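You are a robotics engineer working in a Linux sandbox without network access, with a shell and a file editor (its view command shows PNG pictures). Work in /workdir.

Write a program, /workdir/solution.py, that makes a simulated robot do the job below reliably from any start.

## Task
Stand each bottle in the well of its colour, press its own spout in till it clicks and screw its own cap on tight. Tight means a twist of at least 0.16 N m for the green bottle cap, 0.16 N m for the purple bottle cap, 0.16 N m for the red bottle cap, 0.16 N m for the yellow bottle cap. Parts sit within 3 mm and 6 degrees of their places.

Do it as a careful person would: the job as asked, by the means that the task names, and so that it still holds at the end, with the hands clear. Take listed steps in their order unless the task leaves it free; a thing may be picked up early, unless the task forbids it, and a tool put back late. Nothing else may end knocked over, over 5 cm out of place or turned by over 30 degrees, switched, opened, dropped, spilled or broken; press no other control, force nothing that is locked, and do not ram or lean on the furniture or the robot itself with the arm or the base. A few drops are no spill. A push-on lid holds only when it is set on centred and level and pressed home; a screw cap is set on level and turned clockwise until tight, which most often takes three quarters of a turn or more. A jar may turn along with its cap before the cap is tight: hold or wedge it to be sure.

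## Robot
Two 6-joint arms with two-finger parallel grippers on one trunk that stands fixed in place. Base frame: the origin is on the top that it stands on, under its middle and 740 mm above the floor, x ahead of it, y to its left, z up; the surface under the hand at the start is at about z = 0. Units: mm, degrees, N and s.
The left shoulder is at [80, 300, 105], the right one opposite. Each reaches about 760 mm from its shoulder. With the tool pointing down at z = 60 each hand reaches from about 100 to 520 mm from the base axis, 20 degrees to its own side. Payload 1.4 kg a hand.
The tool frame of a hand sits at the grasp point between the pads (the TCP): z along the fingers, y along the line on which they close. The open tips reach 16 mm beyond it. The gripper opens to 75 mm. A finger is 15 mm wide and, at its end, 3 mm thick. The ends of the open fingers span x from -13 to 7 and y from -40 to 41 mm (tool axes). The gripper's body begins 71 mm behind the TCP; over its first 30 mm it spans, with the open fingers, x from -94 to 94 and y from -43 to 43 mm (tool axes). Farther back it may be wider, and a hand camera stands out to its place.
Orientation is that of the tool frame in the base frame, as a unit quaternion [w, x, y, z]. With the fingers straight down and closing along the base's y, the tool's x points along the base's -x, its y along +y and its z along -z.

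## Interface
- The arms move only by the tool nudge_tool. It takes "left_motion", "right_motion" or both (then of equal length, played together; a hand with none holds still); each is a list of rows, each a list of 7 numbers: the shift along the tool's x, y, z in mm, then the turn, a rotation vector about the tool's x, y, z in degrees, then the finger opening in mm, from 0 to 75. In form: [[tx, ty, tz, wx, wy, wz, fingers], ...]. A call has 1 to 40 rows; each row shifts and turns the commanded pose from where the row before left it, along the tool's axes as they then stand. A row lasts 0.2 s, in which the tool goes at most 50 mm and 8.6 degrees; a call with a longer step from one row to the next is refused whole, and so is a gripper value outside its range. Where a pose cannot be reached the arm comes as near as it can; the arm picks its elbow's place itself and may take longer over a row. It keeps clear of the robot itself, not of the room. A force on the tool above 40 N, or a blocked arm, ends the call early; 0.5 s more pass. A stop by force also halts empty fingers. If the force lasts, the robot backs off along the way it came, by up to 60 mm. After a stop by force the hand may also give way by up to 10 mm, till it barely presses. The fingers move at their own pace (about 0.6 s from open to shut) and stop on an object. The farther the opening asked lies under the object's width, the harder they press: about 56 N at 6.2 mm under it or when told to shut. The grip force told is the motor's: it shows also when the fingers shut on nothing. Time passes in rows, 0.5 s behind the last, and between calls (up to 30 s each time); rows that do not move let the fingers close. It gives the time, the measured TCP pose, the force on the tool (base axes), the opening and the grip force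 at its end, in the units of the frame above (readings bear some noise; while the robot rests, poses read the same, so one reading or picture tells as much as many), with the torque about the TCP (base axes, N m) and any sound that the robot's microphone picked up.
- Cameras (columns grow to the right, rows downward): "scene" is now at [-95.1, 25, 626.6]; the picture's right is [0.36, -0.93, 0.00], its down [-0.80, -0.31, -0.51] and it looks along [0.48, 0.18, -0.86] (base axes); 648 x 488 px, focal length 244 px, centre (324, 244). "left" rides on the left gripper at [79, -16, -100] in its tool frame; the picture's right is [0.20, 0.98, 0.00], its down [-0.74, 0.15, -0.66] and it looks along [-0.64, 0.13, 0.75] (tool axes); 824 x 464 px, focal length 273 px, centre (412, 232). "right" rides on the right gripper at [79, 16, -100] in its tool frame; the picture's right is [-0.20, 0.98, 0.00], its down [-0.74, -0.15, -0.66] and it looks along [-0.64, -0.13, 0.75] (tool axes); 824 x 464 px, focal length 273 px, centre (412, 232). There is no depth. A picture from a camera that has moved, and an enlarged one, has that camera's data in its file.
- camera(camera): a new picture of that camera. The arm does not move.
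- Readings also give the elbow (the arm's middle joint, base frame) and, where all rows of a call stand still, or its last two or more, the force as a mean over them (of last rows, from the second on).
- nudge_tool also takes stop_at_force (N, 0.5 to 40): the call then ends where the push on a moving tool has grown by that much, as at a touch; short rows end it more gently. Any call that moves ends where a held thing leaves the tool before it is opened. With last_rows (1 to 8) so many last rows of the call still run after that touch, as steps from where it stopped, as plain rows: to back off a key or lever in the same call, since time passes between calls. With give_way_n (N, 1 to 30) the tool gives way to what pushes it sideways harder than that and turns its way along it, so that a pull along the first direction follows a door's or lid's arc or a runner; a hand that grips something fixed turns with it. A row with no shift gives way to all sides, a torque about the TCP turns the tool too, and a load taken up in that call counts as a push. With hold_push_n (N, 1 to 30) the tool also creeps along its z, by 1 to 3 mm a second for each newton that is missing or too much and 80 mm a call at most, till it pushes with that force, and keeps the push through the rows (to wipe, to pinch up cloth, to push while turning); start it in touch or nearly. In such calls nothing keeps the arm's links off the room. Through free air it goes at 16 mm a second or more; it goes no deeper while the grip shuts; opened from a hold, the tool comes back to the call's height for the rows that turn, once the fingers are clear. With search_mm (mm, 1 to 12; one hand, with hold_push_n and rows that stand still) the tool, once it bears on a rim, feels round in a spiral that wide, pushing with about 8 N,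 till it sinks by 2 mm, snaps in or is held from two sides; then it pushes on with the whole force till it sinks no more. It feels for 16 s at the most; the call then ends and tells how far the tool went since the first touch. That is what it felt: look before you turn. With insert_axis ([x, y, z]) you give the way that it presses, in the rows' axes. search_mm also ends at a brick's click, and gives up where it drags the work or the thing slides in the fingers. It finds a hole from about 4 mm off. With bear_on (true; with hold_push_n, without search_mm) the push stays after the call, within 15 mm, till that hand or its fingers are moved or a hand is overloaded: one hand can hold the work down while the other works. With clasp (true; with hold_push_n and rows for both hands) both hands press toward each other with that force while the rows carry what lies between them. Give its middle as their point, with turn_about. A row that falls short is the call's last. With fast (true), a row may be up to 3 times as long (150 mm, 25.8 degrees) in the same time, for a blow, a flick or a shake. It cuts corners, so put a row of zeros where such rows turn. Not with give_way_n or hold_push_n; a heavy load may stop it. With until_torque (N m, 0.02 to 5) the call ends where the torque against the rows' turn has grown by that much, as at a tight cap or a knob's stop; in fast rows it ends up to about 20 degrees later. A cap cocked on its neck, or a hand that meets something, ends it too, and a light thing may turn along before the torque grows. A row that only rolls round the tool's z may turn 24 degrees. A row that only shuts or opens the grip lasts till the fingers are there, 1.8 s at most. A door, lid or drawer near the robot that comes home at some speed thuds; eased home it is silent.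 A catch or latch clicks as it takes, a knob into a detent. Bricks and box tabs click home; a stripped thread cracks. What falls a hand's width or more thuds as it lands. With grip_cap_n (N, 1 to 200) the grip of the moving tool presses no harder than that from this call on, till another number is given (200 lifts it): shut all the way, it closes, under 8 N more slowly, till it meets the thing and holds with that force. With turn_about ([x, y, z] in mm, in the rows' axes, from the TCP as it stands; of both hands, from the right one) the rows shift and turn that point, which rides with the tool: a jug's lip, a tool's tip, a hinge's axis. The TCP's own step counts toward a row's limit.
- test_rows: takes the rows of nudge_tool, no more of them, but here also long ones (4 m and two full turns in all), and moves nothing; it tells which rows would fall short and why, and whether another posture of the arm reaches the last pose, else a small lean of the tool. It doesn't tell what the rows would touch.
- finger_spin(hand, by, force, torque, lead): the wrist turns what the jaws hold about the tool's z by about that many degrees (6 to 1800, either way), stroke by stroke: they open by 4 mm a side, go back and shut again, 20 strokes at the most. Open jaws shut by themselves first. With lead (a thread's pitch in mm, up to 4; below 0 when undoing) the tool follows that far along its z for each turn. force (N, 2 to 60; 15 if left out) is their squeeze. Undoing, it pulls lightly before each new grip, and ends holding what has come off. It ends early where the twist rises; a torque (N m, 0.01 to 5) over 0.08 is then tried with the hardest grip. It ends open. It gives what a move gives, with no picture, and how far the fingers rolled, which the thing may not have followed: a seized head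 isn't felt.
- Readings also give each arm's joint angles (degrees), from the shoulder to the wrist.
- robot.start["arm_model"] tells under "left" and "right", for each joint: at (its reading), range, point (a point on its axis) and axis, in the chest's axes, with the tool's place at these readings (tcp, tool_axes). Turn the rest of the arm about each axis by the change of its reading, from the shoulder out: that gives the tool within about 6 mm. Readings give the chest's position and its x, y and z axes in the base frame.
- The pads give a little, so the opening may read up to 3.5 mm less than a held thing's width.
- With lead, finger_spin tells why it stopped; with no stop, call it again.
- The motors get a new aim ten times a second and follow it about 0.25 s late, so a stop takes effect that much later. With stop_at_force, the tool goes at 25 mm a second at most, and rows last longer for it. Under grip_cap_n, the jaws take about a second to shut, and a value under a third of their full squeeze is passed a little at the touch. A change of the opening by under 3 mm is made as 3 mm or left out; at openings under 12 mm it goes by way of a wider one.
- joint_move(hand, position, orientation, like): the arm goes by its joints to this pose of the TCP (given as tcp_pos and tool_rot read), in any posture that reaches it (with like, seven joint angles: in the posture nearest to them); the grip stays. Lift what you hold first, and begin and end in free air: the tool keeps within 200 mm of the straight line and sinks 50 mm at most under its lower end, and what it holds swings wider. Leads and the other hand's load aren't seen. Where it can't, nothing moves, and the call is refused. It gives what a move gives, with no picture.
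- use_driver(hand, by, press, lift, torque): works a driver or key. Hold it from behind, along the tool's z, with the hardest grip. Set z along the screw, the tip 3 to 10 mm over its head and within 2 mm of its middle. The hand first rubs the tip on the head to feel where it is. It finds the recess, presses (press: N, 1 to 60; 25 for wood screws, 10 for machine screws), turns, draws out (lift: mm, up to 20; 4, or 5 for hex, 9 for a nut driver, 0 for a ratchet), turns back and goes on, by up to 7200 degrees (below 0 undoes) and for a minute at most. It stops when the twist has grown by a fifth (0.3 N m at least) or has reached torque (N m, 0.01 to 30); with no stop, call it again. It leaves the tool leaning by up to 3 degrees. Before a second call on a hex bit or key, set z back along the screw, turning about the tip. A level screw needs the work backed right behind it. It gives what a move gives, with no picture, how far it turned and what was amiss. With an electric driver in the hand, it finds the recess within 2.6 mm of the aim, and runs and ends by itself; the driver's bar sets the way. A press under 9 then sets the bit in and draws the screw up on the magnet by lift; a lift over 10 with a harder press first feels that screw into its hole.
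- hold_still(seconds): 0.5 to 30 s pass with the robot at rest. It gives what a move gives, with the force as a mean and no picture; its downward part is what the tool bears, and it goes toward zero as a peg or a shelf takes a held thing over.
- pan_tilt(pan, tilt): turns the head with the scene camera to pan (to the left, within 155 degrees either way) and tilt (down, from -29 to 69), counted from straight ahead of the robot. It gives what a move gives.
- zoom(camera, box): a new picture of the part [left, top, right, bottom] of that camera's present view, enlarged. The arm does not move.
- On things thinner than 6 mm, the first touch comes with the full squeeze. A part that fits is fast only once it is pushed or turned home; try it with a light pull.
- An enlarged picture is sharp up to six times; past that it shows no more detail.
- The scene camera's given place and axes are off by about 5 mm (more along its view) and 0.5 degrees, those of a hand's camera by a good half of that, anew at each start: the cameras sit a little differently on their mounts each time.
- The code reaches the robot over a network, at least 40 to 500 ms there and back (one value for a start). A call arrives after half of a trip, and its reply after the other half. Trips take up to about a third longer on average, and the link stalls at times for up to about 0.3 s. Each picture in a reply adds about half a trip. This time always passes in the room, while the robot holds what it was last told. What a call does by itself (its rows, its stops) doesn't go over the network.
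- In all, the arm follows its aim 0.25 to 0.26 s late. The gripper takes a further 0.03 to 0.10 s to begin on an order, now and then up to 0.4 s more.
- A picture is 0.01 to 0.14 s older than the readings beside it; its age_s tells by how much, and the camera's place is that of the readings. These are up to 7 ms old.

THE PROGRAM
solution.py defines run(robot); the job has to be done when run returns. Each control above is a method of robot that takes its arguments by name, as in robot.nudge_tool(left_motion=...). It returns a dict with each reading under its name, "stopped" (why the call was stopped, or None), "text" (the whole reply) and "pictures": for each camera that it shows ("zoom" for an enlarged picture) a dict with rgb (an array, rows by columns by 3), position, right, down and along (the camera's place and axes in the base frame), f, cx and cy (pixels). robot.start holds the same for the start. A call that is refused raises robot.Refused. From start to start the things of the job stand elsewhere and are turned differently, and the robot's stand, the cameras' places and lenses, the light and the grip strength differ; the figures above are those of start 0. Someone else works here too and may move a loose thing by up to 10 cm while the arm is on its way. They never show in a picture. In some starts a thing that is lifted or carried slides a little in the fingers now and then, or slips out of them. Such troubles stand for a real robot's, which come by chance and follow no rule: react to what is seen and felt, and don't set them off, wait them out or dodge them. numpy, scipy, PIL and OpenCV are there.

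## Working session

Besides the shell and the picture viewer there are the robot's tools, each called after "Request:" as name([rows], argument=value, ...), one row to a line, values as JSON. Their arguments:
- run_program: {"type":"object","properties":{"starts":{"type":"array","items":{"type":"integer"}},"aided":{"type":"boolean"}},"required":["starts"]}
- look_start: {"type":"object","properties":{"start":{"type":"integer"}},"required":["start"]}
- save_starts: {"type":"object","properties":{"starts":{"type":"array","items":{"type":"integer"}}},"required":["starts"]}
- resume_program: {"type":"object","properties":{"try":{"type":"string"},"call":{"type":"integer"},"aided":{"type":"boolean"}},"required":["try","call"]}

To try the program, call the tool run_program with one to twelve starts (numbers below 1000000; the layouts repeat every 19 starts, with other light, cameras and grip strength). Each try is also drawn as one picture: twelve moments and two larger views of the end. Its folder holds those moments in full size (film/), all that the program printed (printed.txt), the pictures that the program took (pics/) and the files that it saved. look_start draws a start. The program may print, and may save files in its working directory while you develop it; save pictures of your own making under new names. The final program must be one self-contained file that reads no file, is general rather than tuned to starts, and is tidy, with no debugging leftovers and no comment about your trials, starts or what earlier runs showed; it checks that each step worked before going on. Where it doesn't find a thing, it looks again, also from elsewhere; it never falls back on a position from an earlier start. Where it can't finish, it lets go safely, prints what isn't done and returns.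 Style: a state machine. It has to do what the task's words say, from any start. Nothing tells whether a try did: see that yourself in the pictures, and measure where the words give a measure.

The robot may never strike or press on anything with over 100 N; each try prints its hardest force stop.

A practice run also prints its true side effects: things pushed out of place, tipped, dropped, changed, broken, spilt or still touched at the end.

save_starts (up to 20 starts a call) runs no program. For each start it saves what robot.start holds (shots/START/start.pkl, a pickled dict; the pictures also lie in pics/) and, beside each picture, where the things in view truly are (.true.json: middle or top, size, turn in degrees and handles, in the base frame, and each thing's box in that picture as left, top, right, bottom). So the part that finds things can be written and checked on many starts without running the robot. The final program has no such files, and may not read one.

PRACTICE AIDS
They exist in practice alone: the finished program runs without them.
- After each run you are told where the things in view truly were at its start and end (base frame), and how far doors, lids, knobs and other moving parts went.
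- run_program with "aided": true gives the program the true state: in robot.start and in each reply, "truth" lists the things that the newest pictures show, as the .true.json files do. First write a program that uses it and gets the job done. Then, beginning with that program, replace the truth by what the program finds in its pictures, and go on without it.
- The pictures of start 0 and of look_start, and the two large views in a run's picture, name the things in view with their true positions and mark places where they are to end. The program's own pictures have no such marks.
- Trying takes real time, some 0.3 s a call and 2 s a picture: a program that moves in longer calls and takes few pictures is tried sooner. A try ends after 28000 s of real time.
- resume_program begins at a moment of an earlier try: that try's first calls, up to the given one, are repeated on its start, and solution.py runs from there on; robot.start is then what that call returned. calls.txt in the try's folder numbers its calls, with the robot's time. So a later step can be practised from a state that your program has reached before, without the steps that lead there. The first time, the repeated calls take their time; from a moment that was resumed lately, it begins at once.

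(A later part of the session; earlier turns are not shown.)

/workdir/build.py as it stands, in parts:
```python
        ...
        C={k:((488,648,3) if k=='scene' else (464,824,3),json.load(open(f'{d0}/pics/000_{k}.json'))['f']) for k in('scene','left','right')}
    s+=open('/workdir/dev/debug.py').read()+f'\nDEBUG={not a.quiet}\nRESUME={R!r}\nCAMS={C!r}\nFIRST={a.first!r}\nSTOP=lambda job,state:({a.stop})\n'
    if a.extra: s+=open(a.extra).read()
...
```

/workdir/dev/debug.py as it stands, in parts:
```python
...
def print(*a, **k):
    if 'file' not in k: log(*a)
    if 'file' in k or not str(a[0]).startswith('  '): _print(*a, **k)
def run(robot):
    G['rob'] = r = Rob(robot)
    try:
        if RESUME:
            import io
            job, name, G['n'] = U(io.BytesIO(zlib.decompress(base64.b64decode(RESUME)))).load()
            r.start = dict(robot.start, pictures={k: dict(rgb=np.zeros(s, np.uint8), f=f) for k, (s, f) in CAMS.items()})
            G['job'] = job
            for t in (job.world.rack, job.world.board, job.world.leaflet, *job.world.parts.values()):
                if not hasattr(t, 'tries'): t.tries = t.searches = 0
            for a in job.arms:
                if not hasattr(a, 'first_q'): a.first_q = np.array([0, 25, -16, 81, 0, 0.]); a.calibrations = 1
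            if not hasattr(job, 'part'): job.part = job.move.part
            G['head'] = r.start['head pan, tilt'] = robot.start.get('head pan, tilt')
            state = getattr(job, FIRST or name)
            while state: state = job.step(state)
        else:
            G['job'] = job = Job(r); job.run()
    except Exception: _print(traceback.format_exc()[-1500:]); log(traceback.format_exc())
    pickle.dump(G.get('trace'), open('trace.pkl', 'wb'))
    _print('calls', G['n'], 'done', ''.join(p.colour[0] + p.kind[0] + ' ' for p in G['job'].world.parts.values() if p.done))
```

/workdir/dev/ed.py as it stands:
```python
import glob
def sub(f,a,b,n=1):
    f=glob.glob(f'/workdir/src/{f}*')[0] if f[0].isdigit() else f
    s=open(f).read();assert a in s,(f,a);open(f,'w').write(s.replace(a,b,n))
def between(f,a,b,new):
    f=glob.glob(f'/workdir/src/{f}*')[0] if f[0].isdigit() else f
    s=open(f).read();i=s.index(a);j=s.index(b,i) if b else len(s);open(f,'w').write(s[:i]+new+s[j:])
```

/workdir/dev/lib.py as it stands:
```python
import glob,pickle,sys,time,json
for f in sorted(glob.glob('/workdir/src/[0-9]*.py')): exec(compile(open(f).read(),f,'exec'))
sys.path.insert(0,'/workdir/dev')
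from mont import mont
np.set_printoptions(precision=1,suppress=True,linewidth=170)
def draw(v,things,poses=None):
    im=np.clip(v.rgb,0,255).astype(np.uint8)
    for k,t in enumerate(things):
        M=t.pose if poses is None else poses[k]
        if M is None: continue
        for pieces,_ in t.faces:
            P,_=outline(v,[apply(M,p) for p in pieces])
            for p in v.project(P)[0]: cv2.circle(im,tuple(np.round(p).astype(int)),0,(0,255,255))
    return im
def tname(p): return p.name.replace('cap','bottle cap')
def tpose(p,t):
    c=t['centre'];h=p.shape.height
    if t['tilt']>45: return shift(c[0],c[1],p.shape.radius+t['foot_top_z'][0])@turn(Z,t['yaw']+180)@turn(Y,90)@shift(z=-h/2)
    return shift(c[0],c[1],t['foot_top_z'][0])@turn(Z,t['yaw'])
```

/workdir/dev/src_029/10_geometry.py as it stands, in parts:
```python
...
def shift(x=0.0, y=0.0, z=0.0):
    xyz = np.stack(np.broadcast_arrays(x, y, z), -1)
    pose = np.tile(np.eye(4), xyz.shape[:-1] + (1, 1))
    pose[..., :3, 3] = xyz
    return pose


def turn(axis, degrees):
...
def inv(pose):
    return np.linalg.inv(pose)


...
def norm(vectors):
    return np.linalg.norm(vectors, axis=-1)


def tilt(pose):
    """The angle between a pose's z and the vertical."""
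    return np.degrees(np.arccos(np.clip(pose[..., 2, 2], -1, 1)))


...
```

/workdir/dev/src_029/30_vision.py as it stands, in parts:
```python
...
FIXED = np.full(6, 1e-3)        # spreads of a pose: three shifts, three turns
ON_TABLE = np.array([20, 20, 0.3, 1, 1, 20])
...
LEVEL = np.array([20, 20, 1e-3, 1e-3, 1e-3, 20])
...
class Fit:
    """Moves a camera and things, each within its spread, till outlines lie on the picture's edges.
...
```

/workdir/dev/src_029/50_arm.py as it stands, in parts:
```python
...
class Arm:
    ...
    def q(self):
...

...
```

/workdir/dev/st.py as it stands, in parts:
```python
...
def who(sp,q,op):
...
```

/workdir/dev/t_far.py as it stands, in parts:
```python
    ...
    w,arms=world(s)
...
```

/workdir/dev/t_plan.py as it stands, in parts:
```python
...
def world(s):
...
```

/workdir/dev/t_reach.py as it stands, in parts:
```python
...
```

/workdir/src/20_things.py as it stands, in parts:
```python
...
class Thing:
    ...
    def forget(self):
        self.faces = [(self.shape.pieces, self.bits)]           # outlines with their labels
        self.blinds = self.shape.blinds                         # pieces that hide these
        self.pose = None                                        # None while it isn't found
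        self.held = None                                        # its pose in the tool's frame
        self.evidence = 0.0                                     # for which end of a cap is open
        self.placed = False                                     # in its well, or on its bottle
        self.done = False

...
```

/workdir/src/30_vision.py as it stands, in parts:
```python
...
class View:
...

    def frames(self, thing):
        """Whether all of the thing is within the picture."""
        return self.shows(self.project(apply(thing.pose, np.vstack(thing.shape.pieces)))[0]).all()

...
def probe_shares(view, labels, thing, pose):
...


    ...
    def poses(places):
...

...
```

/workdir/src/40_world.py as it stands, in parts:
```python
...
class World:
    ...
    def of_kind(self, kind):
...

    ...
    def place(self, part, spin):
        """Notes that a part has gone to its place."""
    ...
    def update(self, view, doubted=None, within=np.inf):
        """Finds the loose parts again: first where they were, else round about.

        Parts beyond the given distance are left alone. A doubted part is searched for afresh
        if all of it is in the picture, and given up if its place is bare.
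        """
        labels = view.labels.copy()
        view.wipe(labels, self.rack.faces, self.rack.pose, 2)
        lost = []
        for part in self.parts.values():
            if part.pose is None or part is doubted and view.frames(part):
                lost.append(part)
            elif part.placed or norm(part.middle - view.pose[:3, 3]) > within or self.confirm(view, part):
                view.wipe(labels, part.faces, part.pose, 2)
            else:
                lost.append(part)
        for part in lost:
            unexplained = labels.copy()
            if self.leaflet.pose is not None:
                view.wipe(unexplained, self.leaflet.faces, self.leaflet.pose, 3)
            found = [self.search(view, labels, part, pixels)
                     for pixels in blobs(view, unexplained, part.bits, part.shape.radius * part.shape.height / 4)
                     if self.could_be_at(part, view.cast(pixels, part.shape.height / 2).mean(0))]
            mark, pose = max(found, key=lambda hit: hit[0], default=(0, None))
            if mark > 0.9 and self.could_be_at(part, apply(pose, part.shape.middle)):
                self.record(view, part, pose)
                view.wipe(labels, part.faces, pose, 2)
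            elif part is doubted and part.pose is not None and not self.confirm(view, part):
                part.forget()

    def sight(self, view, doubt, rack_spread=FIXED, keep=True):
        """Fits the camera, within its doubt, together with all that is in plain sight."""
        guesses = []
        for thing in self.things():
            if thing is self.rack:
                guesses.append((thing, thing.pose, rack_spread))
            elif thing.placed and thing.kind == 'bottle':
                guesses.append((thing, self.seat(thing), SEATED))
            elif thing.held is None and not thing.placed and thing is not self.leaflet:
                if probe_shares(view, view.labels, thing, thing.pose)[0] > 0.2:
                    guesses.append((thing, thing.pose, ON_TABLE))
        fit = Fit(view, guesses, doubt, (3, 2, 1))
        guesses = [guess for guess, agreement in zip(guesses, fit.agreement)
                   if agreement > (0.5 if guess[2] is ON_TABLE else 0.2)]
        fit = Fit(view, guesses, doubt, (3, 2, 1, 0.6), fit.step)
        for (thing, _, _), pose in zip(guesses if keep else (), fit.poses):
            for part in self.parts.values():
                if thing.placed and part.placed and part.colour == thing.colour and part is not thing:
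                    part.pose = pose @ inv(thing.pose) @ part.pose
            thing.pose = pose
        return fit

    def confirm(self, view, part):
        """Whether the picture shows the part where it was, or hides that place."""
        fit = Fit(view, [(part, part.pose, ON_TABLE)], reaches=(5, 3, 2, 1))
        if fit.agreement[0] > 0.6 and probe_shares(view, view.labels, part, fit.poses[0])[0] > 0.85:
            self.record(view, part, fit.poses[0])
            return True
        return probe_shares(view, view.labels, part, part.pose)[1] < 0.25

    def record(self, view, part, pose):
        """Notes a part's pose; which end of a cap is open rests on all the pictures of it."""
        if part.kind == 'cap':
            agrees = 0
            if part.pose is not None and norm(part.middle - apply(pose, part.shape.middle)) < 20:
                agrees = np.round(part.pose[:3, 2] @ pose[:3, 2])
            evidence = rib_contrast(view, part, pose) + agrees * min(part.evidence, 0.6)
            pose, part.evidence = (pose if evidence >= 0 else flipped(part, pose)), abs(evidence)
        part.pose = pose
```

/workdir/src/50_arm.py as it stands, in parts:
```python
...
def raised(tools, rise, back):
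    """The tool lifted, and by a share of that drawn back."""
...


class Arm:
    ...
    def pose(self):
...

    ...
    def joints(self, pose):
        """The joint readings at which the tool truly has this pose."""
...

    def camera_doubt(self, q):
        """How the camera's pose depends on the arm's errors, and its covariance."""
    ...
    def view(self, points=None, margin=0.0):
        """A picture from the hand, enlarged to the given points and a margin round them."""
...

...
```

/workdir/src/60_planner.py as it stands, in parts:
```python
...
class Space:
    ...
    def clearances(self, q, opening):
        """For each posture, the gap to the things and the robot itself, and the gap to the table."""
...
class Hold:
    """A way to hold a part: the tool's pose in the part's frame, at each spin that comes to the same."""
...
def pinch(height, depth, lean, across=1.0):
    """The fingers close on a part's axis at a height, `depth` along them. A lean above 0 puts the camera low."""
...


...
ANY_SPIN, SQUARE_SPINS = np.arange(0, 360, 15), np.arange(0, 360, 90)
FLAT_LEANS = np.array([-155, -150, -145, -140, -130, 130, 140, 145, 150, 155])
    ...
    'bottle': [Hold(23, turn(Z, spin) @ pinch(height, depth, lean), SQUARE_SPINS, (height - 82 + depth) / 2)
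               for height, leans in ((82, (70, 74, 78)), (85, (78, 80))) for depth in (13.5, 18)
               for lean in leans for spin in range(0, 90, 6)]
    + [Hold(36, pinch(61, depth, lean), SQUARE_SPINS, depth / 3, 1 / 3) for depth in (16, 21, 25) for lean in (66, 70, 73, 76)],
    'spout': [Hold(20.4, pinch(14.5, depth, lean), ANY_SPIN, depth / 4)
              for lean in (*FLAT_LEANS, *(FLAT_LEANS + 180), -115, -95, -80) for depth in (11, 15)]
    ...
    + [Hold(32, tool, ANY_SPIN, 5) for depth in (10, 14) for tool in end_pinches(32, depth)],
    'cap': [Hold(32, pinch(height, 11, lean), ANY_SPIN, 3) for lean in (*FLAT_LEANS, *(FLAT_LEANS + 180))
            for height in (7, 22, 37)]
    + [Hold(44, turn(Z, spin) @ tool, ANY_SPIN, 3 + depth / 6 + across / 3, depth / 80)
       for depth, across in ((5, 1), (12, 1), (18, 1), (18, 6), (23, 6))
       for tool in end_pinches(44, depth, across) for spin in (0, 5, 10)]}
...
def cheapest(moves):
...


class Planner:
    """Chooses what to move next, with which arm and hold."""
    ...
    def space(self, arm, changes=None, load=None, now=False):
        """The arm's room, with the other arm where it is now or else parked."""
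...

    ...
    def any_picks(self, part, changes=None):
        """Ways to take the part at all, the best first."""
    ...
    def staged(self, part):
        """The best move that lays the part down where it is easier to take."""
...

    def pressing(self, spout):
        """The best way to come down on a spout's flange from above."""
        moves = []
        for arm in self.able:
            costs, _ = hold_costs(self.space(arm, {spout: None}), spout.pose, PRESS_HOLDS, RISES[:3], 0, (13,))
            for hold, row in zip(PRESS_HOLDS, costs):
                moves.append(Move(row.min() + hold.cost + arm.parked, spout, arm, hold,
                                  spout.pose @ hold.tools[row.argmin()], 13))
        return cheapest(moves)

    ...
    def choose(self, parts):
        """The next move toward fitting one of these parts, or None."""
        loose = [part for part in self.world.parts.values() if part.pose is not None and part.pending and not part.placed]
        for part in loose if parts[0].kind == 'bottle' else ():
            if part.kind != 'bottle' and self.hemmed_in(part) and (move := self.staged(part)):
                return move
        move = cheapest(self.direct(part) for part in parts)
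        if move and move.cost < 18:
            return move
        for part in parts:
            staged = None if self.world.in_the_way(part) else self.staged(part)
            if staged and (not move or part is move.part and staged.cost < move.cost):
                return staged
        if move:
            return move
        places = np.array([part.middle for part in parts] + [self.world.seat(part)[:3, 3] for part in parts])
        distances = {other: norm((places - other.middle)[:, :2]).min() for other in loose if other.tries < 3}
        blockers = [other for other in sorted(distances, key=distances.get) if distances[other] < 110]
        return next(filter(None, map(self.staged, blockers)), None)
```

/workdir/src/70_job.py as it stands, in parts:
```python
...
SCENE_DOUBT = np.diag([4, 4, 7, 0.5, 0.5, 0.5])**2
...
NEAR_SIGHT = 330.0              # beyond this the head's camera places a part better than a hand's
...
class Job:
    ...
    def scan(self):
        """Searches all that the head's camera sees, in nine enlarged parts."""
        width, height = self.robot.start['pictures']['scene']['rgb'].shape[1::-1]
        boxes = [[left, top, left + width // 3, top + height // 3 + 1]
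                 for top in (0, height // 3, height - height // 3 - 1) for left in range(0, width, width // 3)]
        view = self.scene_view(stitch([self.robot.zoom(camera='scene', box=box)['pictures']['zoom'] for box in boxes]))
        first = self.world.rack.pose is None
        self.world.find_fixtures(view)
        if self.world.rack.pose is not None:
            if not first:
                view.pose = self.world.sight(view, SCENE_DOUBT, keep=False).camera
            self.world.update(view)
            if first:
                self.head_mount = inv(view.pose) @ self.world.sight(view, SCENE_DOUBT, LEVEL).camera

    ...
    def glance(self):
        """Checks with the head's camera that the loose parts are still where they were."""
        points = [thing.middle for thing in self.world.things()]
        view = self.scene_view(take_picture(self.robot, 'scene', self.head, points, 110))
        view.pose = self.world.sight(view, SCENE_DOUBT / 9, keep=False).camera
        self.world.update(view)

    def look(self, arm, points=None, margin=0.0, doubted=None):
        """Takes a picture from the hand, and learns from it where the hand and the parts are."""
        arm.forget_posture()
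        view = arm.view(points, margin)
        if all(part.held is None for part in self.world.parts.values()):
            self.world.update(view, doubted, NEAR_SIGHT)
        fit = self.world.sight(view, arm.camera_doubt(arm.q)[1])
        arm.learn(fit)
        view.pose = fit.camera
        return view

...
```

```bash
cd /workdir && sed -i 's/(r>-6)/(r>-4.5)/; s/\*3,r\[7\]//' dev/t_far.py && python dev/t_far.py; cat > dev/t_far2.py <<'E'
exec(open('dev/t_plan.py').read().split("if __name__")[0])
w,arms=world(4);a=arms[0];a.calibrated=True;pl=Planner(w,arms);p=w.parts['bottle','yellow'];sp=pl.space(a,{p:None})
for name,W,H,D in(('neck',23,(80,82,84,86),(13.5,18)),('body',36,(61,66),(21,25,27))):
  for h in H:
    for d in D:
        out=[]
        for lean in range(70,90,2):
            T=shift(*p.pose[:3,3])@turn(Z,13.5+np.array([0,180]))@pinch(h,d,lean);q=a.joints(T);i=q[:,2].argmax();q=q[i]
            q35=a.joints(raised(T[i],35,0.5));g,t=sp.clearances(q[None],W+10);out.append(f'{lean}:{q[2]:.0f}/{q35[2]:.0f}/{t[0]:.0f}')
        print(name,h,d,' '.join(out))
E
python dev/t_far2.py
```

```text
4 [812. 481.  44.] left dir 13.533189029944205 yaw 74.0
   [-7.5  7.5 -7.5  3.6 23.  10.5 10. ] [ 11.7  76.  -63.5  -2.4   8.2  -1.5] -50
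   [-17.8  10.1 -17.8   3.6  23.   10.5  10. ] [ 13.4  74.7 -60.9  -3.8   0.6  -0.1] -48
   [-18.   -4.  -18.    3.6  23.   10.5  10. ] [ 16.8  81.6 -75.    3.7 -14.6   2.6] -53
   [-18.1  -1.1 -18.1   2.8  23.    8.2  10. ] [ 13.4  80.4 -72.1   1.7   0.6  -0.1] -52
   [-18.5   0.3 -18.5   5.6  23.    9.   12. ] [ 13.4  78.9 -70.7   3.7   0.6  -0.1] -52
   [-18.5  -2.3 -18.5   8.6  23.   10.5  12. ] [ 13.4  79.9 -73.3   5.4   0.6  -0.1] -53
14 [ 766. -284.   16.] right dir 1.2982656854853105 yaw 65.0
   [-5.4  9.7 21.  -5.4 44.   8.8 30. ] [  7.3  72.5 -61.3  23.2 -27.6  17.6] -55
   [-7.9  2.8 22.3 -7.9 44.   8.  30. ] [  7.1  76.2 -68.2  26.3 -27.4  17.4] -58
   [-12.2   9.1  21.4 -12.2  44.    6.3  30. ] [  7.2  73.6 -61.9  22.6 -27.5  17.5] -54
   [-15.2  -1.8  23.1 -15.2  44.    5.3  30. ] [  7.   79.3 -72.8  27.7 -27.3  17.3] -59
   [-19.4  27.1  18.3 -19.4  44.    8.8  25. ] [  8.   65.8 -43.9   7.1 -29.5  15.3] -39
   [-21.5  24.3  18.8 -21.5  44.    8.   25. ] [  7.7  67.5 -46.7   8.2 -29.3  15.2] -41
neck 80 13.5 70:-76/-76/18 72:-76/-76/14 74:-76/-76/10 76:-76/-66/6 78:-76/-57/2 80:-69/-51/-2 82:-60/-47/-7 84:-56/-43/-12 86:-52/-41/-16 88:-49/-38/-21
neck 80 18 70:-76/-76/20 72:-76/-76/16 74:-76/-73/12 76:-76/-59/8 78:-69/-52/4 80:-60/-47/-1 82:-55/-43/-6 84:-51/-40/-11 86:-48/-37/-16 88:-45/-35/-21
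neck 82 13.5 70:-76/-76/20 72:-76/-76/16 74:-76/-76/12 76:-76/-67/8 78:-76/-57/4 80:-70/-51/-0 82:-61/-47/-5 84:-56/-44/-10 86:-52/-41/-14 88:-50/-38/-19
neck 82 18 70:-76/-76/22 72:-76/-76/18 74:-76/-76/14 76:-76/-59/10 78:-71/-52/6 80:-60/-47/1 82:-55/-44/-4 84:-51/-40/-9 86:-48/-38/-14 88:-46/-35/-19
neck 84 13.5 70:-76/-76/22 72:-76/-76/18 74:-76/-76/14 76:-76/-69/10 78:-76/-58/6 80:-71/-52/2 82:-61/-47/-3 84:-56/-44/-8 86:-52/-41/-12 88:-50/-39/-17
neck 84 18 70:-76/-76/24 72:-76/-76/20 74:-76/-76/16 76:-76/-60/12 78:-72/-53/8 80:-61/-48/3 82:-55/-44/-2 84:-51/-41/-7 86:-48/-38/-12 88:-46/-36/-17
neck 86 13.5 70:-76/-76/24 72:-76/-76/20 74:-76/-76/16 76:-76/-70/12 78:-76/-59/8 80:-73/-52/4 82:-62/-48/-1 84:-56/-44/-6 86:-53/-41/-10 88:-50/-39/-15
neck 86 18 70:-76/-76/26 72:-76/-76/22 74:-76/-76/18 76:-76/-61/14 78:-75/-53/10 80:-61/-48/5 82:-55/-44/-0 84:-51/-41/-5 86:-48/-38/-10 88:-46/-36/-15
body 61 21 70:-76/-76/4 72:-76/-69/-0 74:-76/-57/-5 76:-67/-51/-10 78:-59/-46/-15 80:-53/-42/-20 82:-50/-39/-25 84:-47/-36/-30 86:-44/-34/-35 88:-42/-32/-39
body 61 25 70:-76/-76/6 72:-76/-61/2 74:-72/-53/-3 76:-60/-47/-9 78:-54/-43/-14 80:-49/-39/-19 82:-46/-36/-24 84:-43/-34/-29 86:-41/-32/-34 88:-40/-30/-39
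body 61 27 70:-76/-76/7 72:-76/-58/2 74:-66/-51/-3 76:-57/-46/-8 78:-52/-41/-14 80:-48/-38/-19 82:-44/-35/-24 84:-42/-33/-29 86:-40/-30/-34 88:-38/-29/-39
body 66 21 70:-76/-76/9 72:-76/-76/5 74:-76/-59/0 76:-69/-52/-5 78:-59/-47/-10 80:-54/-43/-15 82:-50/-39/-20 84:-47/-37/-25 86:-44/-34/-30 88:-43/-32/-34
body 66 25 70:-76/-76/11 72:-76/-63/6 74:-76/-54/2 76:-61/-48/-4 78:-54/-44/-9 80:-50/-40/-14 82:-46/-37/-19 84:-44/-34/-24 86:-41/-32/-29 88:-40/-30/-34
body 66 27 70:-76/-76/12 72:-76/-60/7 74:-68/-52/2 76:-58/-47/-3 78:-52/-42/-9 80:-48/-39/-14 82:-45/-36/-19 84:-42/-33/-24 86:-40/-31/-29 88:-38/-29/-34
```

```bash
cd /workdir && python - <<'E'
exec(open('dev/ed.py').read())
sub('60',"((5, 1), (12, 1), (18, 1), (18, 6), (23, 6))","((5, 1), (12, 1), (18, 1), (16, 7), (22, 7), (16, 11), (22, 11))")
sub('60',"3 + depth / 6 + across / 3, depth / 80)","3 + depth / 6 + across / 5, depth / 100)")
sub('60',"""               for height, leans in ((82, (70, 74, 78)), (85, (78, 80))) for depth in (13.5, 18)
               for lean in leans for spin in range(0, 90, 6)]
    + [Hold(36, pinch(61, depth, lean), SQUARE_SPINS, depth / 3, 1 / 3) for depth in (16, 21, 25) for lean in (66, 70, 73, 76)],
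""","""               for height, leans in ((82, (70, 74, 78)), (85, (79, 80.5))) for depth in (13.5, 18)
               for lean in leans for spin in range(0, 90, 6)],
""")
E
cat >> dev/t_far2.py <<'E'
exec(open('dev/st.py').read().split("def who")[1].join(['def who','']))
T=shift(*p.pose[:3,3])@turn(Z,13.5+np.array([0,180]))@pinch(85,18,80.5);q=a.joints(T);q=q[q[:,2].argmax()];who(sp,q,33)
for b in w.of_kind('bottle')[:3]: print(b.name,b.middle);w.place(b,np.eye(4))
m=cheapest(pl.any_picks(p));print(m and (m.cost,a.joints(m.tool)))
t=time.time();m=pl.staged(p);print(m and (m.cost,m.goal[:3,3]),time.time()-t)
E
python dev/t_far2.py | tail -8; python dev/t_reach.py 2 14
```

```text
    solid [659. 442.  35.] [18. 18. 35.] gap -14.4 sphere [  87.7  -10.  -118.9    8. ]
    solid [659. 442.  79.] [12. 12.  9.] gap 6.0 sphere [  35.  -10. -107.   12.]
   q [ 13.5  74.1 -59.2  -5.4  -0.    0. ] clear [-14.4   2.3] gaps [-14.4]
green bottle [294. 461.  44.]
purple bottle [659. 442.  44.]
red bottle [363. 351.  44.]
(np.float64(12.309292681216917), array([ 13.4,  74.2, -59.2,  -5.4,   0.6,  -0.1]))
(np.float64(15.67598247564725), array([477.1, 467.1,  -0. ])) 2.7241029739379883
2 rack [ 381.5 -256.7] leaf [  10.7 -221.4] bases [ 621.2 -165.7] [196.5 258.2] | rc d648 c7 w44 el-52 pitch45; yc d726 c8 w32 el-62 pitch34; ps d628 c4 w20.4 el-57 pitch50; rs d687 c7 w20.4 el-51 pitch38
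14 rack [ 381.4 -112.6] leaf [   9.1 -247.6] bases [518.9 -64.8] [ 94.9 359.7] | gc d706 c13 w44 el-58 pitch35; rc d667 c5 w44 el-48 pitch40; yc d615 c4 w32 el-46 pitch40
```

```bash
cd /workdir && cat > dev/t_far3.py <<'E'
exec(open('dev/t_plan.py').read().split("if __name__")[0])
for s,key in ((4,('bottle','yellow')),(14,('cap','green')),(2,('cap','yellow')),(8,('cap','red')),(2,('spout','red'))):
    w,arms=world(s)
    for a in arms: a.calibrated=True
    pl=Planner(w,arms);p=w.parts[key];a=min(arms,key=lambda a:norm(p.middle-a.base[:3,3]))
    for b in w.of_kind('bottle'):
        if b is not p: w.place(b,np.eye(4))
    d=(p.middle-a.base[:3,3])*[1,1,0];d/=norm(d);P=p.pose;out=[]
    for k in (-5,0,3,6,10,15):
        p.pose=shift(*d*k)@P;m=cheapest(pl.any_picks(p))
        out.append(f'{k}: '+(f'c{m.cost:.0f} w{m.hold.width} h{m.hold.cost:.1f} o{m.opening:.0f} el{m.arm.joints(m.tool)[2]:.0f} p{tilt(m.tool)-90:.0f}' if m else 'NONE'))
    print(s,key,' | '.join(out))
E
python dev/t_far3.py
```

```text
4 ('bottle', 'yellow') -5: c10 w23 h8.2 o37 el-58 p10 | 0: c12 w23 h10.5 o37 el-59 p10 | 3: c14 w23 h10.5 o37 el-65 p10 | 6: NONE | 10: NONE | 15: NONE
14 ('cap', 'green') -5: c12 w44 h6.2 o60 el-59 p35 | 0: c13 w44 h6.2 o68 el-58 p35 | 3: c15 w44 h6.2 o68 el-63 p35 | 6: c19 w44 h6.2 o68 el-70 p35 | 10: NONE | 15: NONE
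2 ('cap', 'yellow') -5: c6 w32 h3.0 o46 el-55 p34 | 0: c8 w32 h3.0 o46 el-62 p34 | 3: c12 w32 h3.0 o46 el-70 p34 | 6: NONE | 10: NONE | 15: NONE
8 ('cap', 'red') -5: c7 w32 h3.0 o56 el-58 p40 | 0: c7 w32 h3.0 o46 el-50 p38 | 3: c6 w32 h3.0 o46 el-53 p38 | 6: c6 w32 h3.0 o46 el-57 p38 | 10: c8 w32 h3.0 o46 el-63 p38 | 15: c12 w32 h3.0 o56 el-54 p34
2 ('spout', 'red') -5: c7 w20.4 h3.8 o34 el-47 p38 | 0: c7 w20.4 h3.8 o34 el-51 p38 | 3: c7 w20.4 h3.8 o34 el-55 p38 | 6: c7 w20.4 h3.8 o34 el-58 p38 | 10: c10 w20.4 h3.8 o34 el-65 p38 | 15: NONE
```

```bash
cd /workdir && python - <<'E'
exec(open('dev/ed.py').read())
sub('20',"        self.evidence = 0.0 ","        self.seen_from = np.inf                                 # how far off the camera was that placed it\n        self.evidence = 0.0 ")
sub('30',"    def frames(self, thing):",'''    def distance(self, thing):
        return norm(thing.middle - self.pose[:3, 3])

    def frames(self, thing):''')
sub('40',"norm(part.middle - view.pose[:3, 3]) > within","view.distance(part) > within")
sub('40','''    def sight(self, view, doubt, rack_spread=FIXED, keep=True):
        """Fits the camera, within its doubt, together with all that is in plain sight."""''',
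'''    def sight(self, view, doubt, within=0.0, rack_spread=FIXED):
        """Fits the camera together with all that is in plain sight, and keeps the poses within a distance."""''')
between('40',"        for (thing, _, _), pose in zip(guesses if keep","        return fit\n",'''        for (thing, _, _), pose in zip(guesses, fit.poses):
            if view.distance(thing) < within:
                for part in self.parts.values():
                    if thing.placed and part.placed and part.colour == thing.colour and part is not thing:
                        part.pose = pose @ inv(thing.pose) @ part.pose
                thing.pose = pose
''')
between('40',"    def confirm(self","    def record(",'''    def confirm(self, view, part):
        """Whether the picture shows the part where it was, or hides that place."""
        there = probe_shares(view, view.labels, part, part.pose)[1] < 0.25
        if not there or view.distance(part) < 1.5 * part.seen_from:
            fit = Fit(view, [(part, part.pose, ON_TABLE)], reaches=(5, 3, 2, 1))
            if fit.agreement[0] > 0.6 and probe_shares(view, view.labels, part, fit.poses[0])[0] > 0.85:
                self.record(view, part, fit.poses[0])
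                return True
        return there

''')
sub('40',"        part.pose = pose\n\n" if False else "abs(evidence)\n        part.pose = pose\n","abs(evidence)\n        part.pose = pose\n        part.seen_from = view.distance(part)\n")
sub('70',"self.world.sight(view, SCENE_DOUBT, keep=False)","self.world.sight(view, SCENE_DOUBT)")
sub('70',"self.world.sight(view, SCENE_DOUBT / 9, keep=False)","self.world.sight(view, SCENE_DOUBT / 9)")
sub('70',"self.world.sight(view, SCENE_DOUBT, LEVEL)","self.world.sight(view, SCENE_DOUBT, np.inf, LEVEL)")
sub('70',"self.world.sight(view, arm.camera_doubt(arm.q)[1])","self.world.sight(view, arm.camera_doubt(arm.q)[1], NEAR_SIGHT)")
sub('60','''        return next(filter(None, map(self.staged, blockers)), None)''','''        return next(filter(None, map(self.staged, blockers)), None) or next(filter(None, map(self.hopeful, parts)), None)''')
sub('60','''    def pressing(self, spout):''','''    def hopeful(self, part):
        """A move for a part that seems just out of reach, if it were nearer. The hand's look will tell."""
        pose = part.pose
        way = min(((arm.base - pose)[:2, 3] for arm in self.able), key=norm)
        part.pose = shift(*12 * way / norm(way)) @ pose
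        move, part.pose = self.staged(part), pose
        return move

    def pressing(self, spout):''')
sub('60',"""    'cap': [Hold(32, pinch(height, 11, lean), ANY_SPIN, 3) for lean in (*FLAT_LEANS, *(FLAT_LEANS + 180))
            for height in (7, 22, 37)]
""","""    'cap': [Hold(32, pinch(height, depth, lean), ANY_SPIN, depth - 8) for lean in (*FLAT_LEANS, *(FLAT_LEANS + 180))
            for height, depth in ((3, 14), (7, 11), (22, 11), (37, 11), (41, 14))]
""")
sub('dev/debug.py',"if not hasattr(t, 'tries'): t.tries = t.searches = 0","if not hasattr(t, 'seen_from'): t.seen_from = np.inf")
E
python dev/t_far3.py; python build.py
```

```text
4 ('bottle', 'yellow') -5: c10 w23 h8.2 o37 el-58 p10 | 0: c12 w23 h10.5 o37 el-59 p10 | 3: c14 w23 h10.5 o37 el-65 p10 | 6: NONE | 10: NONE | 15: NONE
14 ('cap', 'green') -5: c12 w44 h6.2 o60 el-59 p35 | 0: c13 w44 h6.2 o68 el-58 p35 | 3: c15 w44 h6.2 o68 el-63 p35 | 6: c19 w44 h6.2 o68 el-70 p35 | 10: NONE | 15: NONE
2 ('cap', 'yellow') -5: c6 w32 h3.0 o46 el-55 p34 | 0: c8 w32 h3.0 o46 el-62 p34 | 3: c9 w32 h6.0 o46 el-57 p34 | 6: c11 w32 h6.0 o46 el-62 p34 | 10: c12 w32 h6.0 o39 el-53 p30 | 15: c12 w32 h6.0 o39 el-59 p30
8 ('cap', 'red') -5: c7 w32 h3.0 o56 el-58 p40 | 0: c7 w32 h3.0 o46 el-50 p38 | 3: c6 w32 h3.0 o46 el-53 p38 | 6: c6 w32 h3.0 o46 el-57 p38 | 10: c8 w32 h3.0 o46 el-63 p38 | 15: c11 w32 h6.0 o56 el-57 p38
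2 ('spout', 'red') -5: c7 w20.4 h3.8 o34 el-47 p38 | 0: c7 w20.4 h3.8 o34 el-51 p38 | 3: c7 w20.4 h3.8 o34 el-55 p38 | 6: c7 w20.4 h3.8 o34 el-58 p38 | 10: c10 w20.4 h3.8 o34 el-65 p38 | 15: NONE
```

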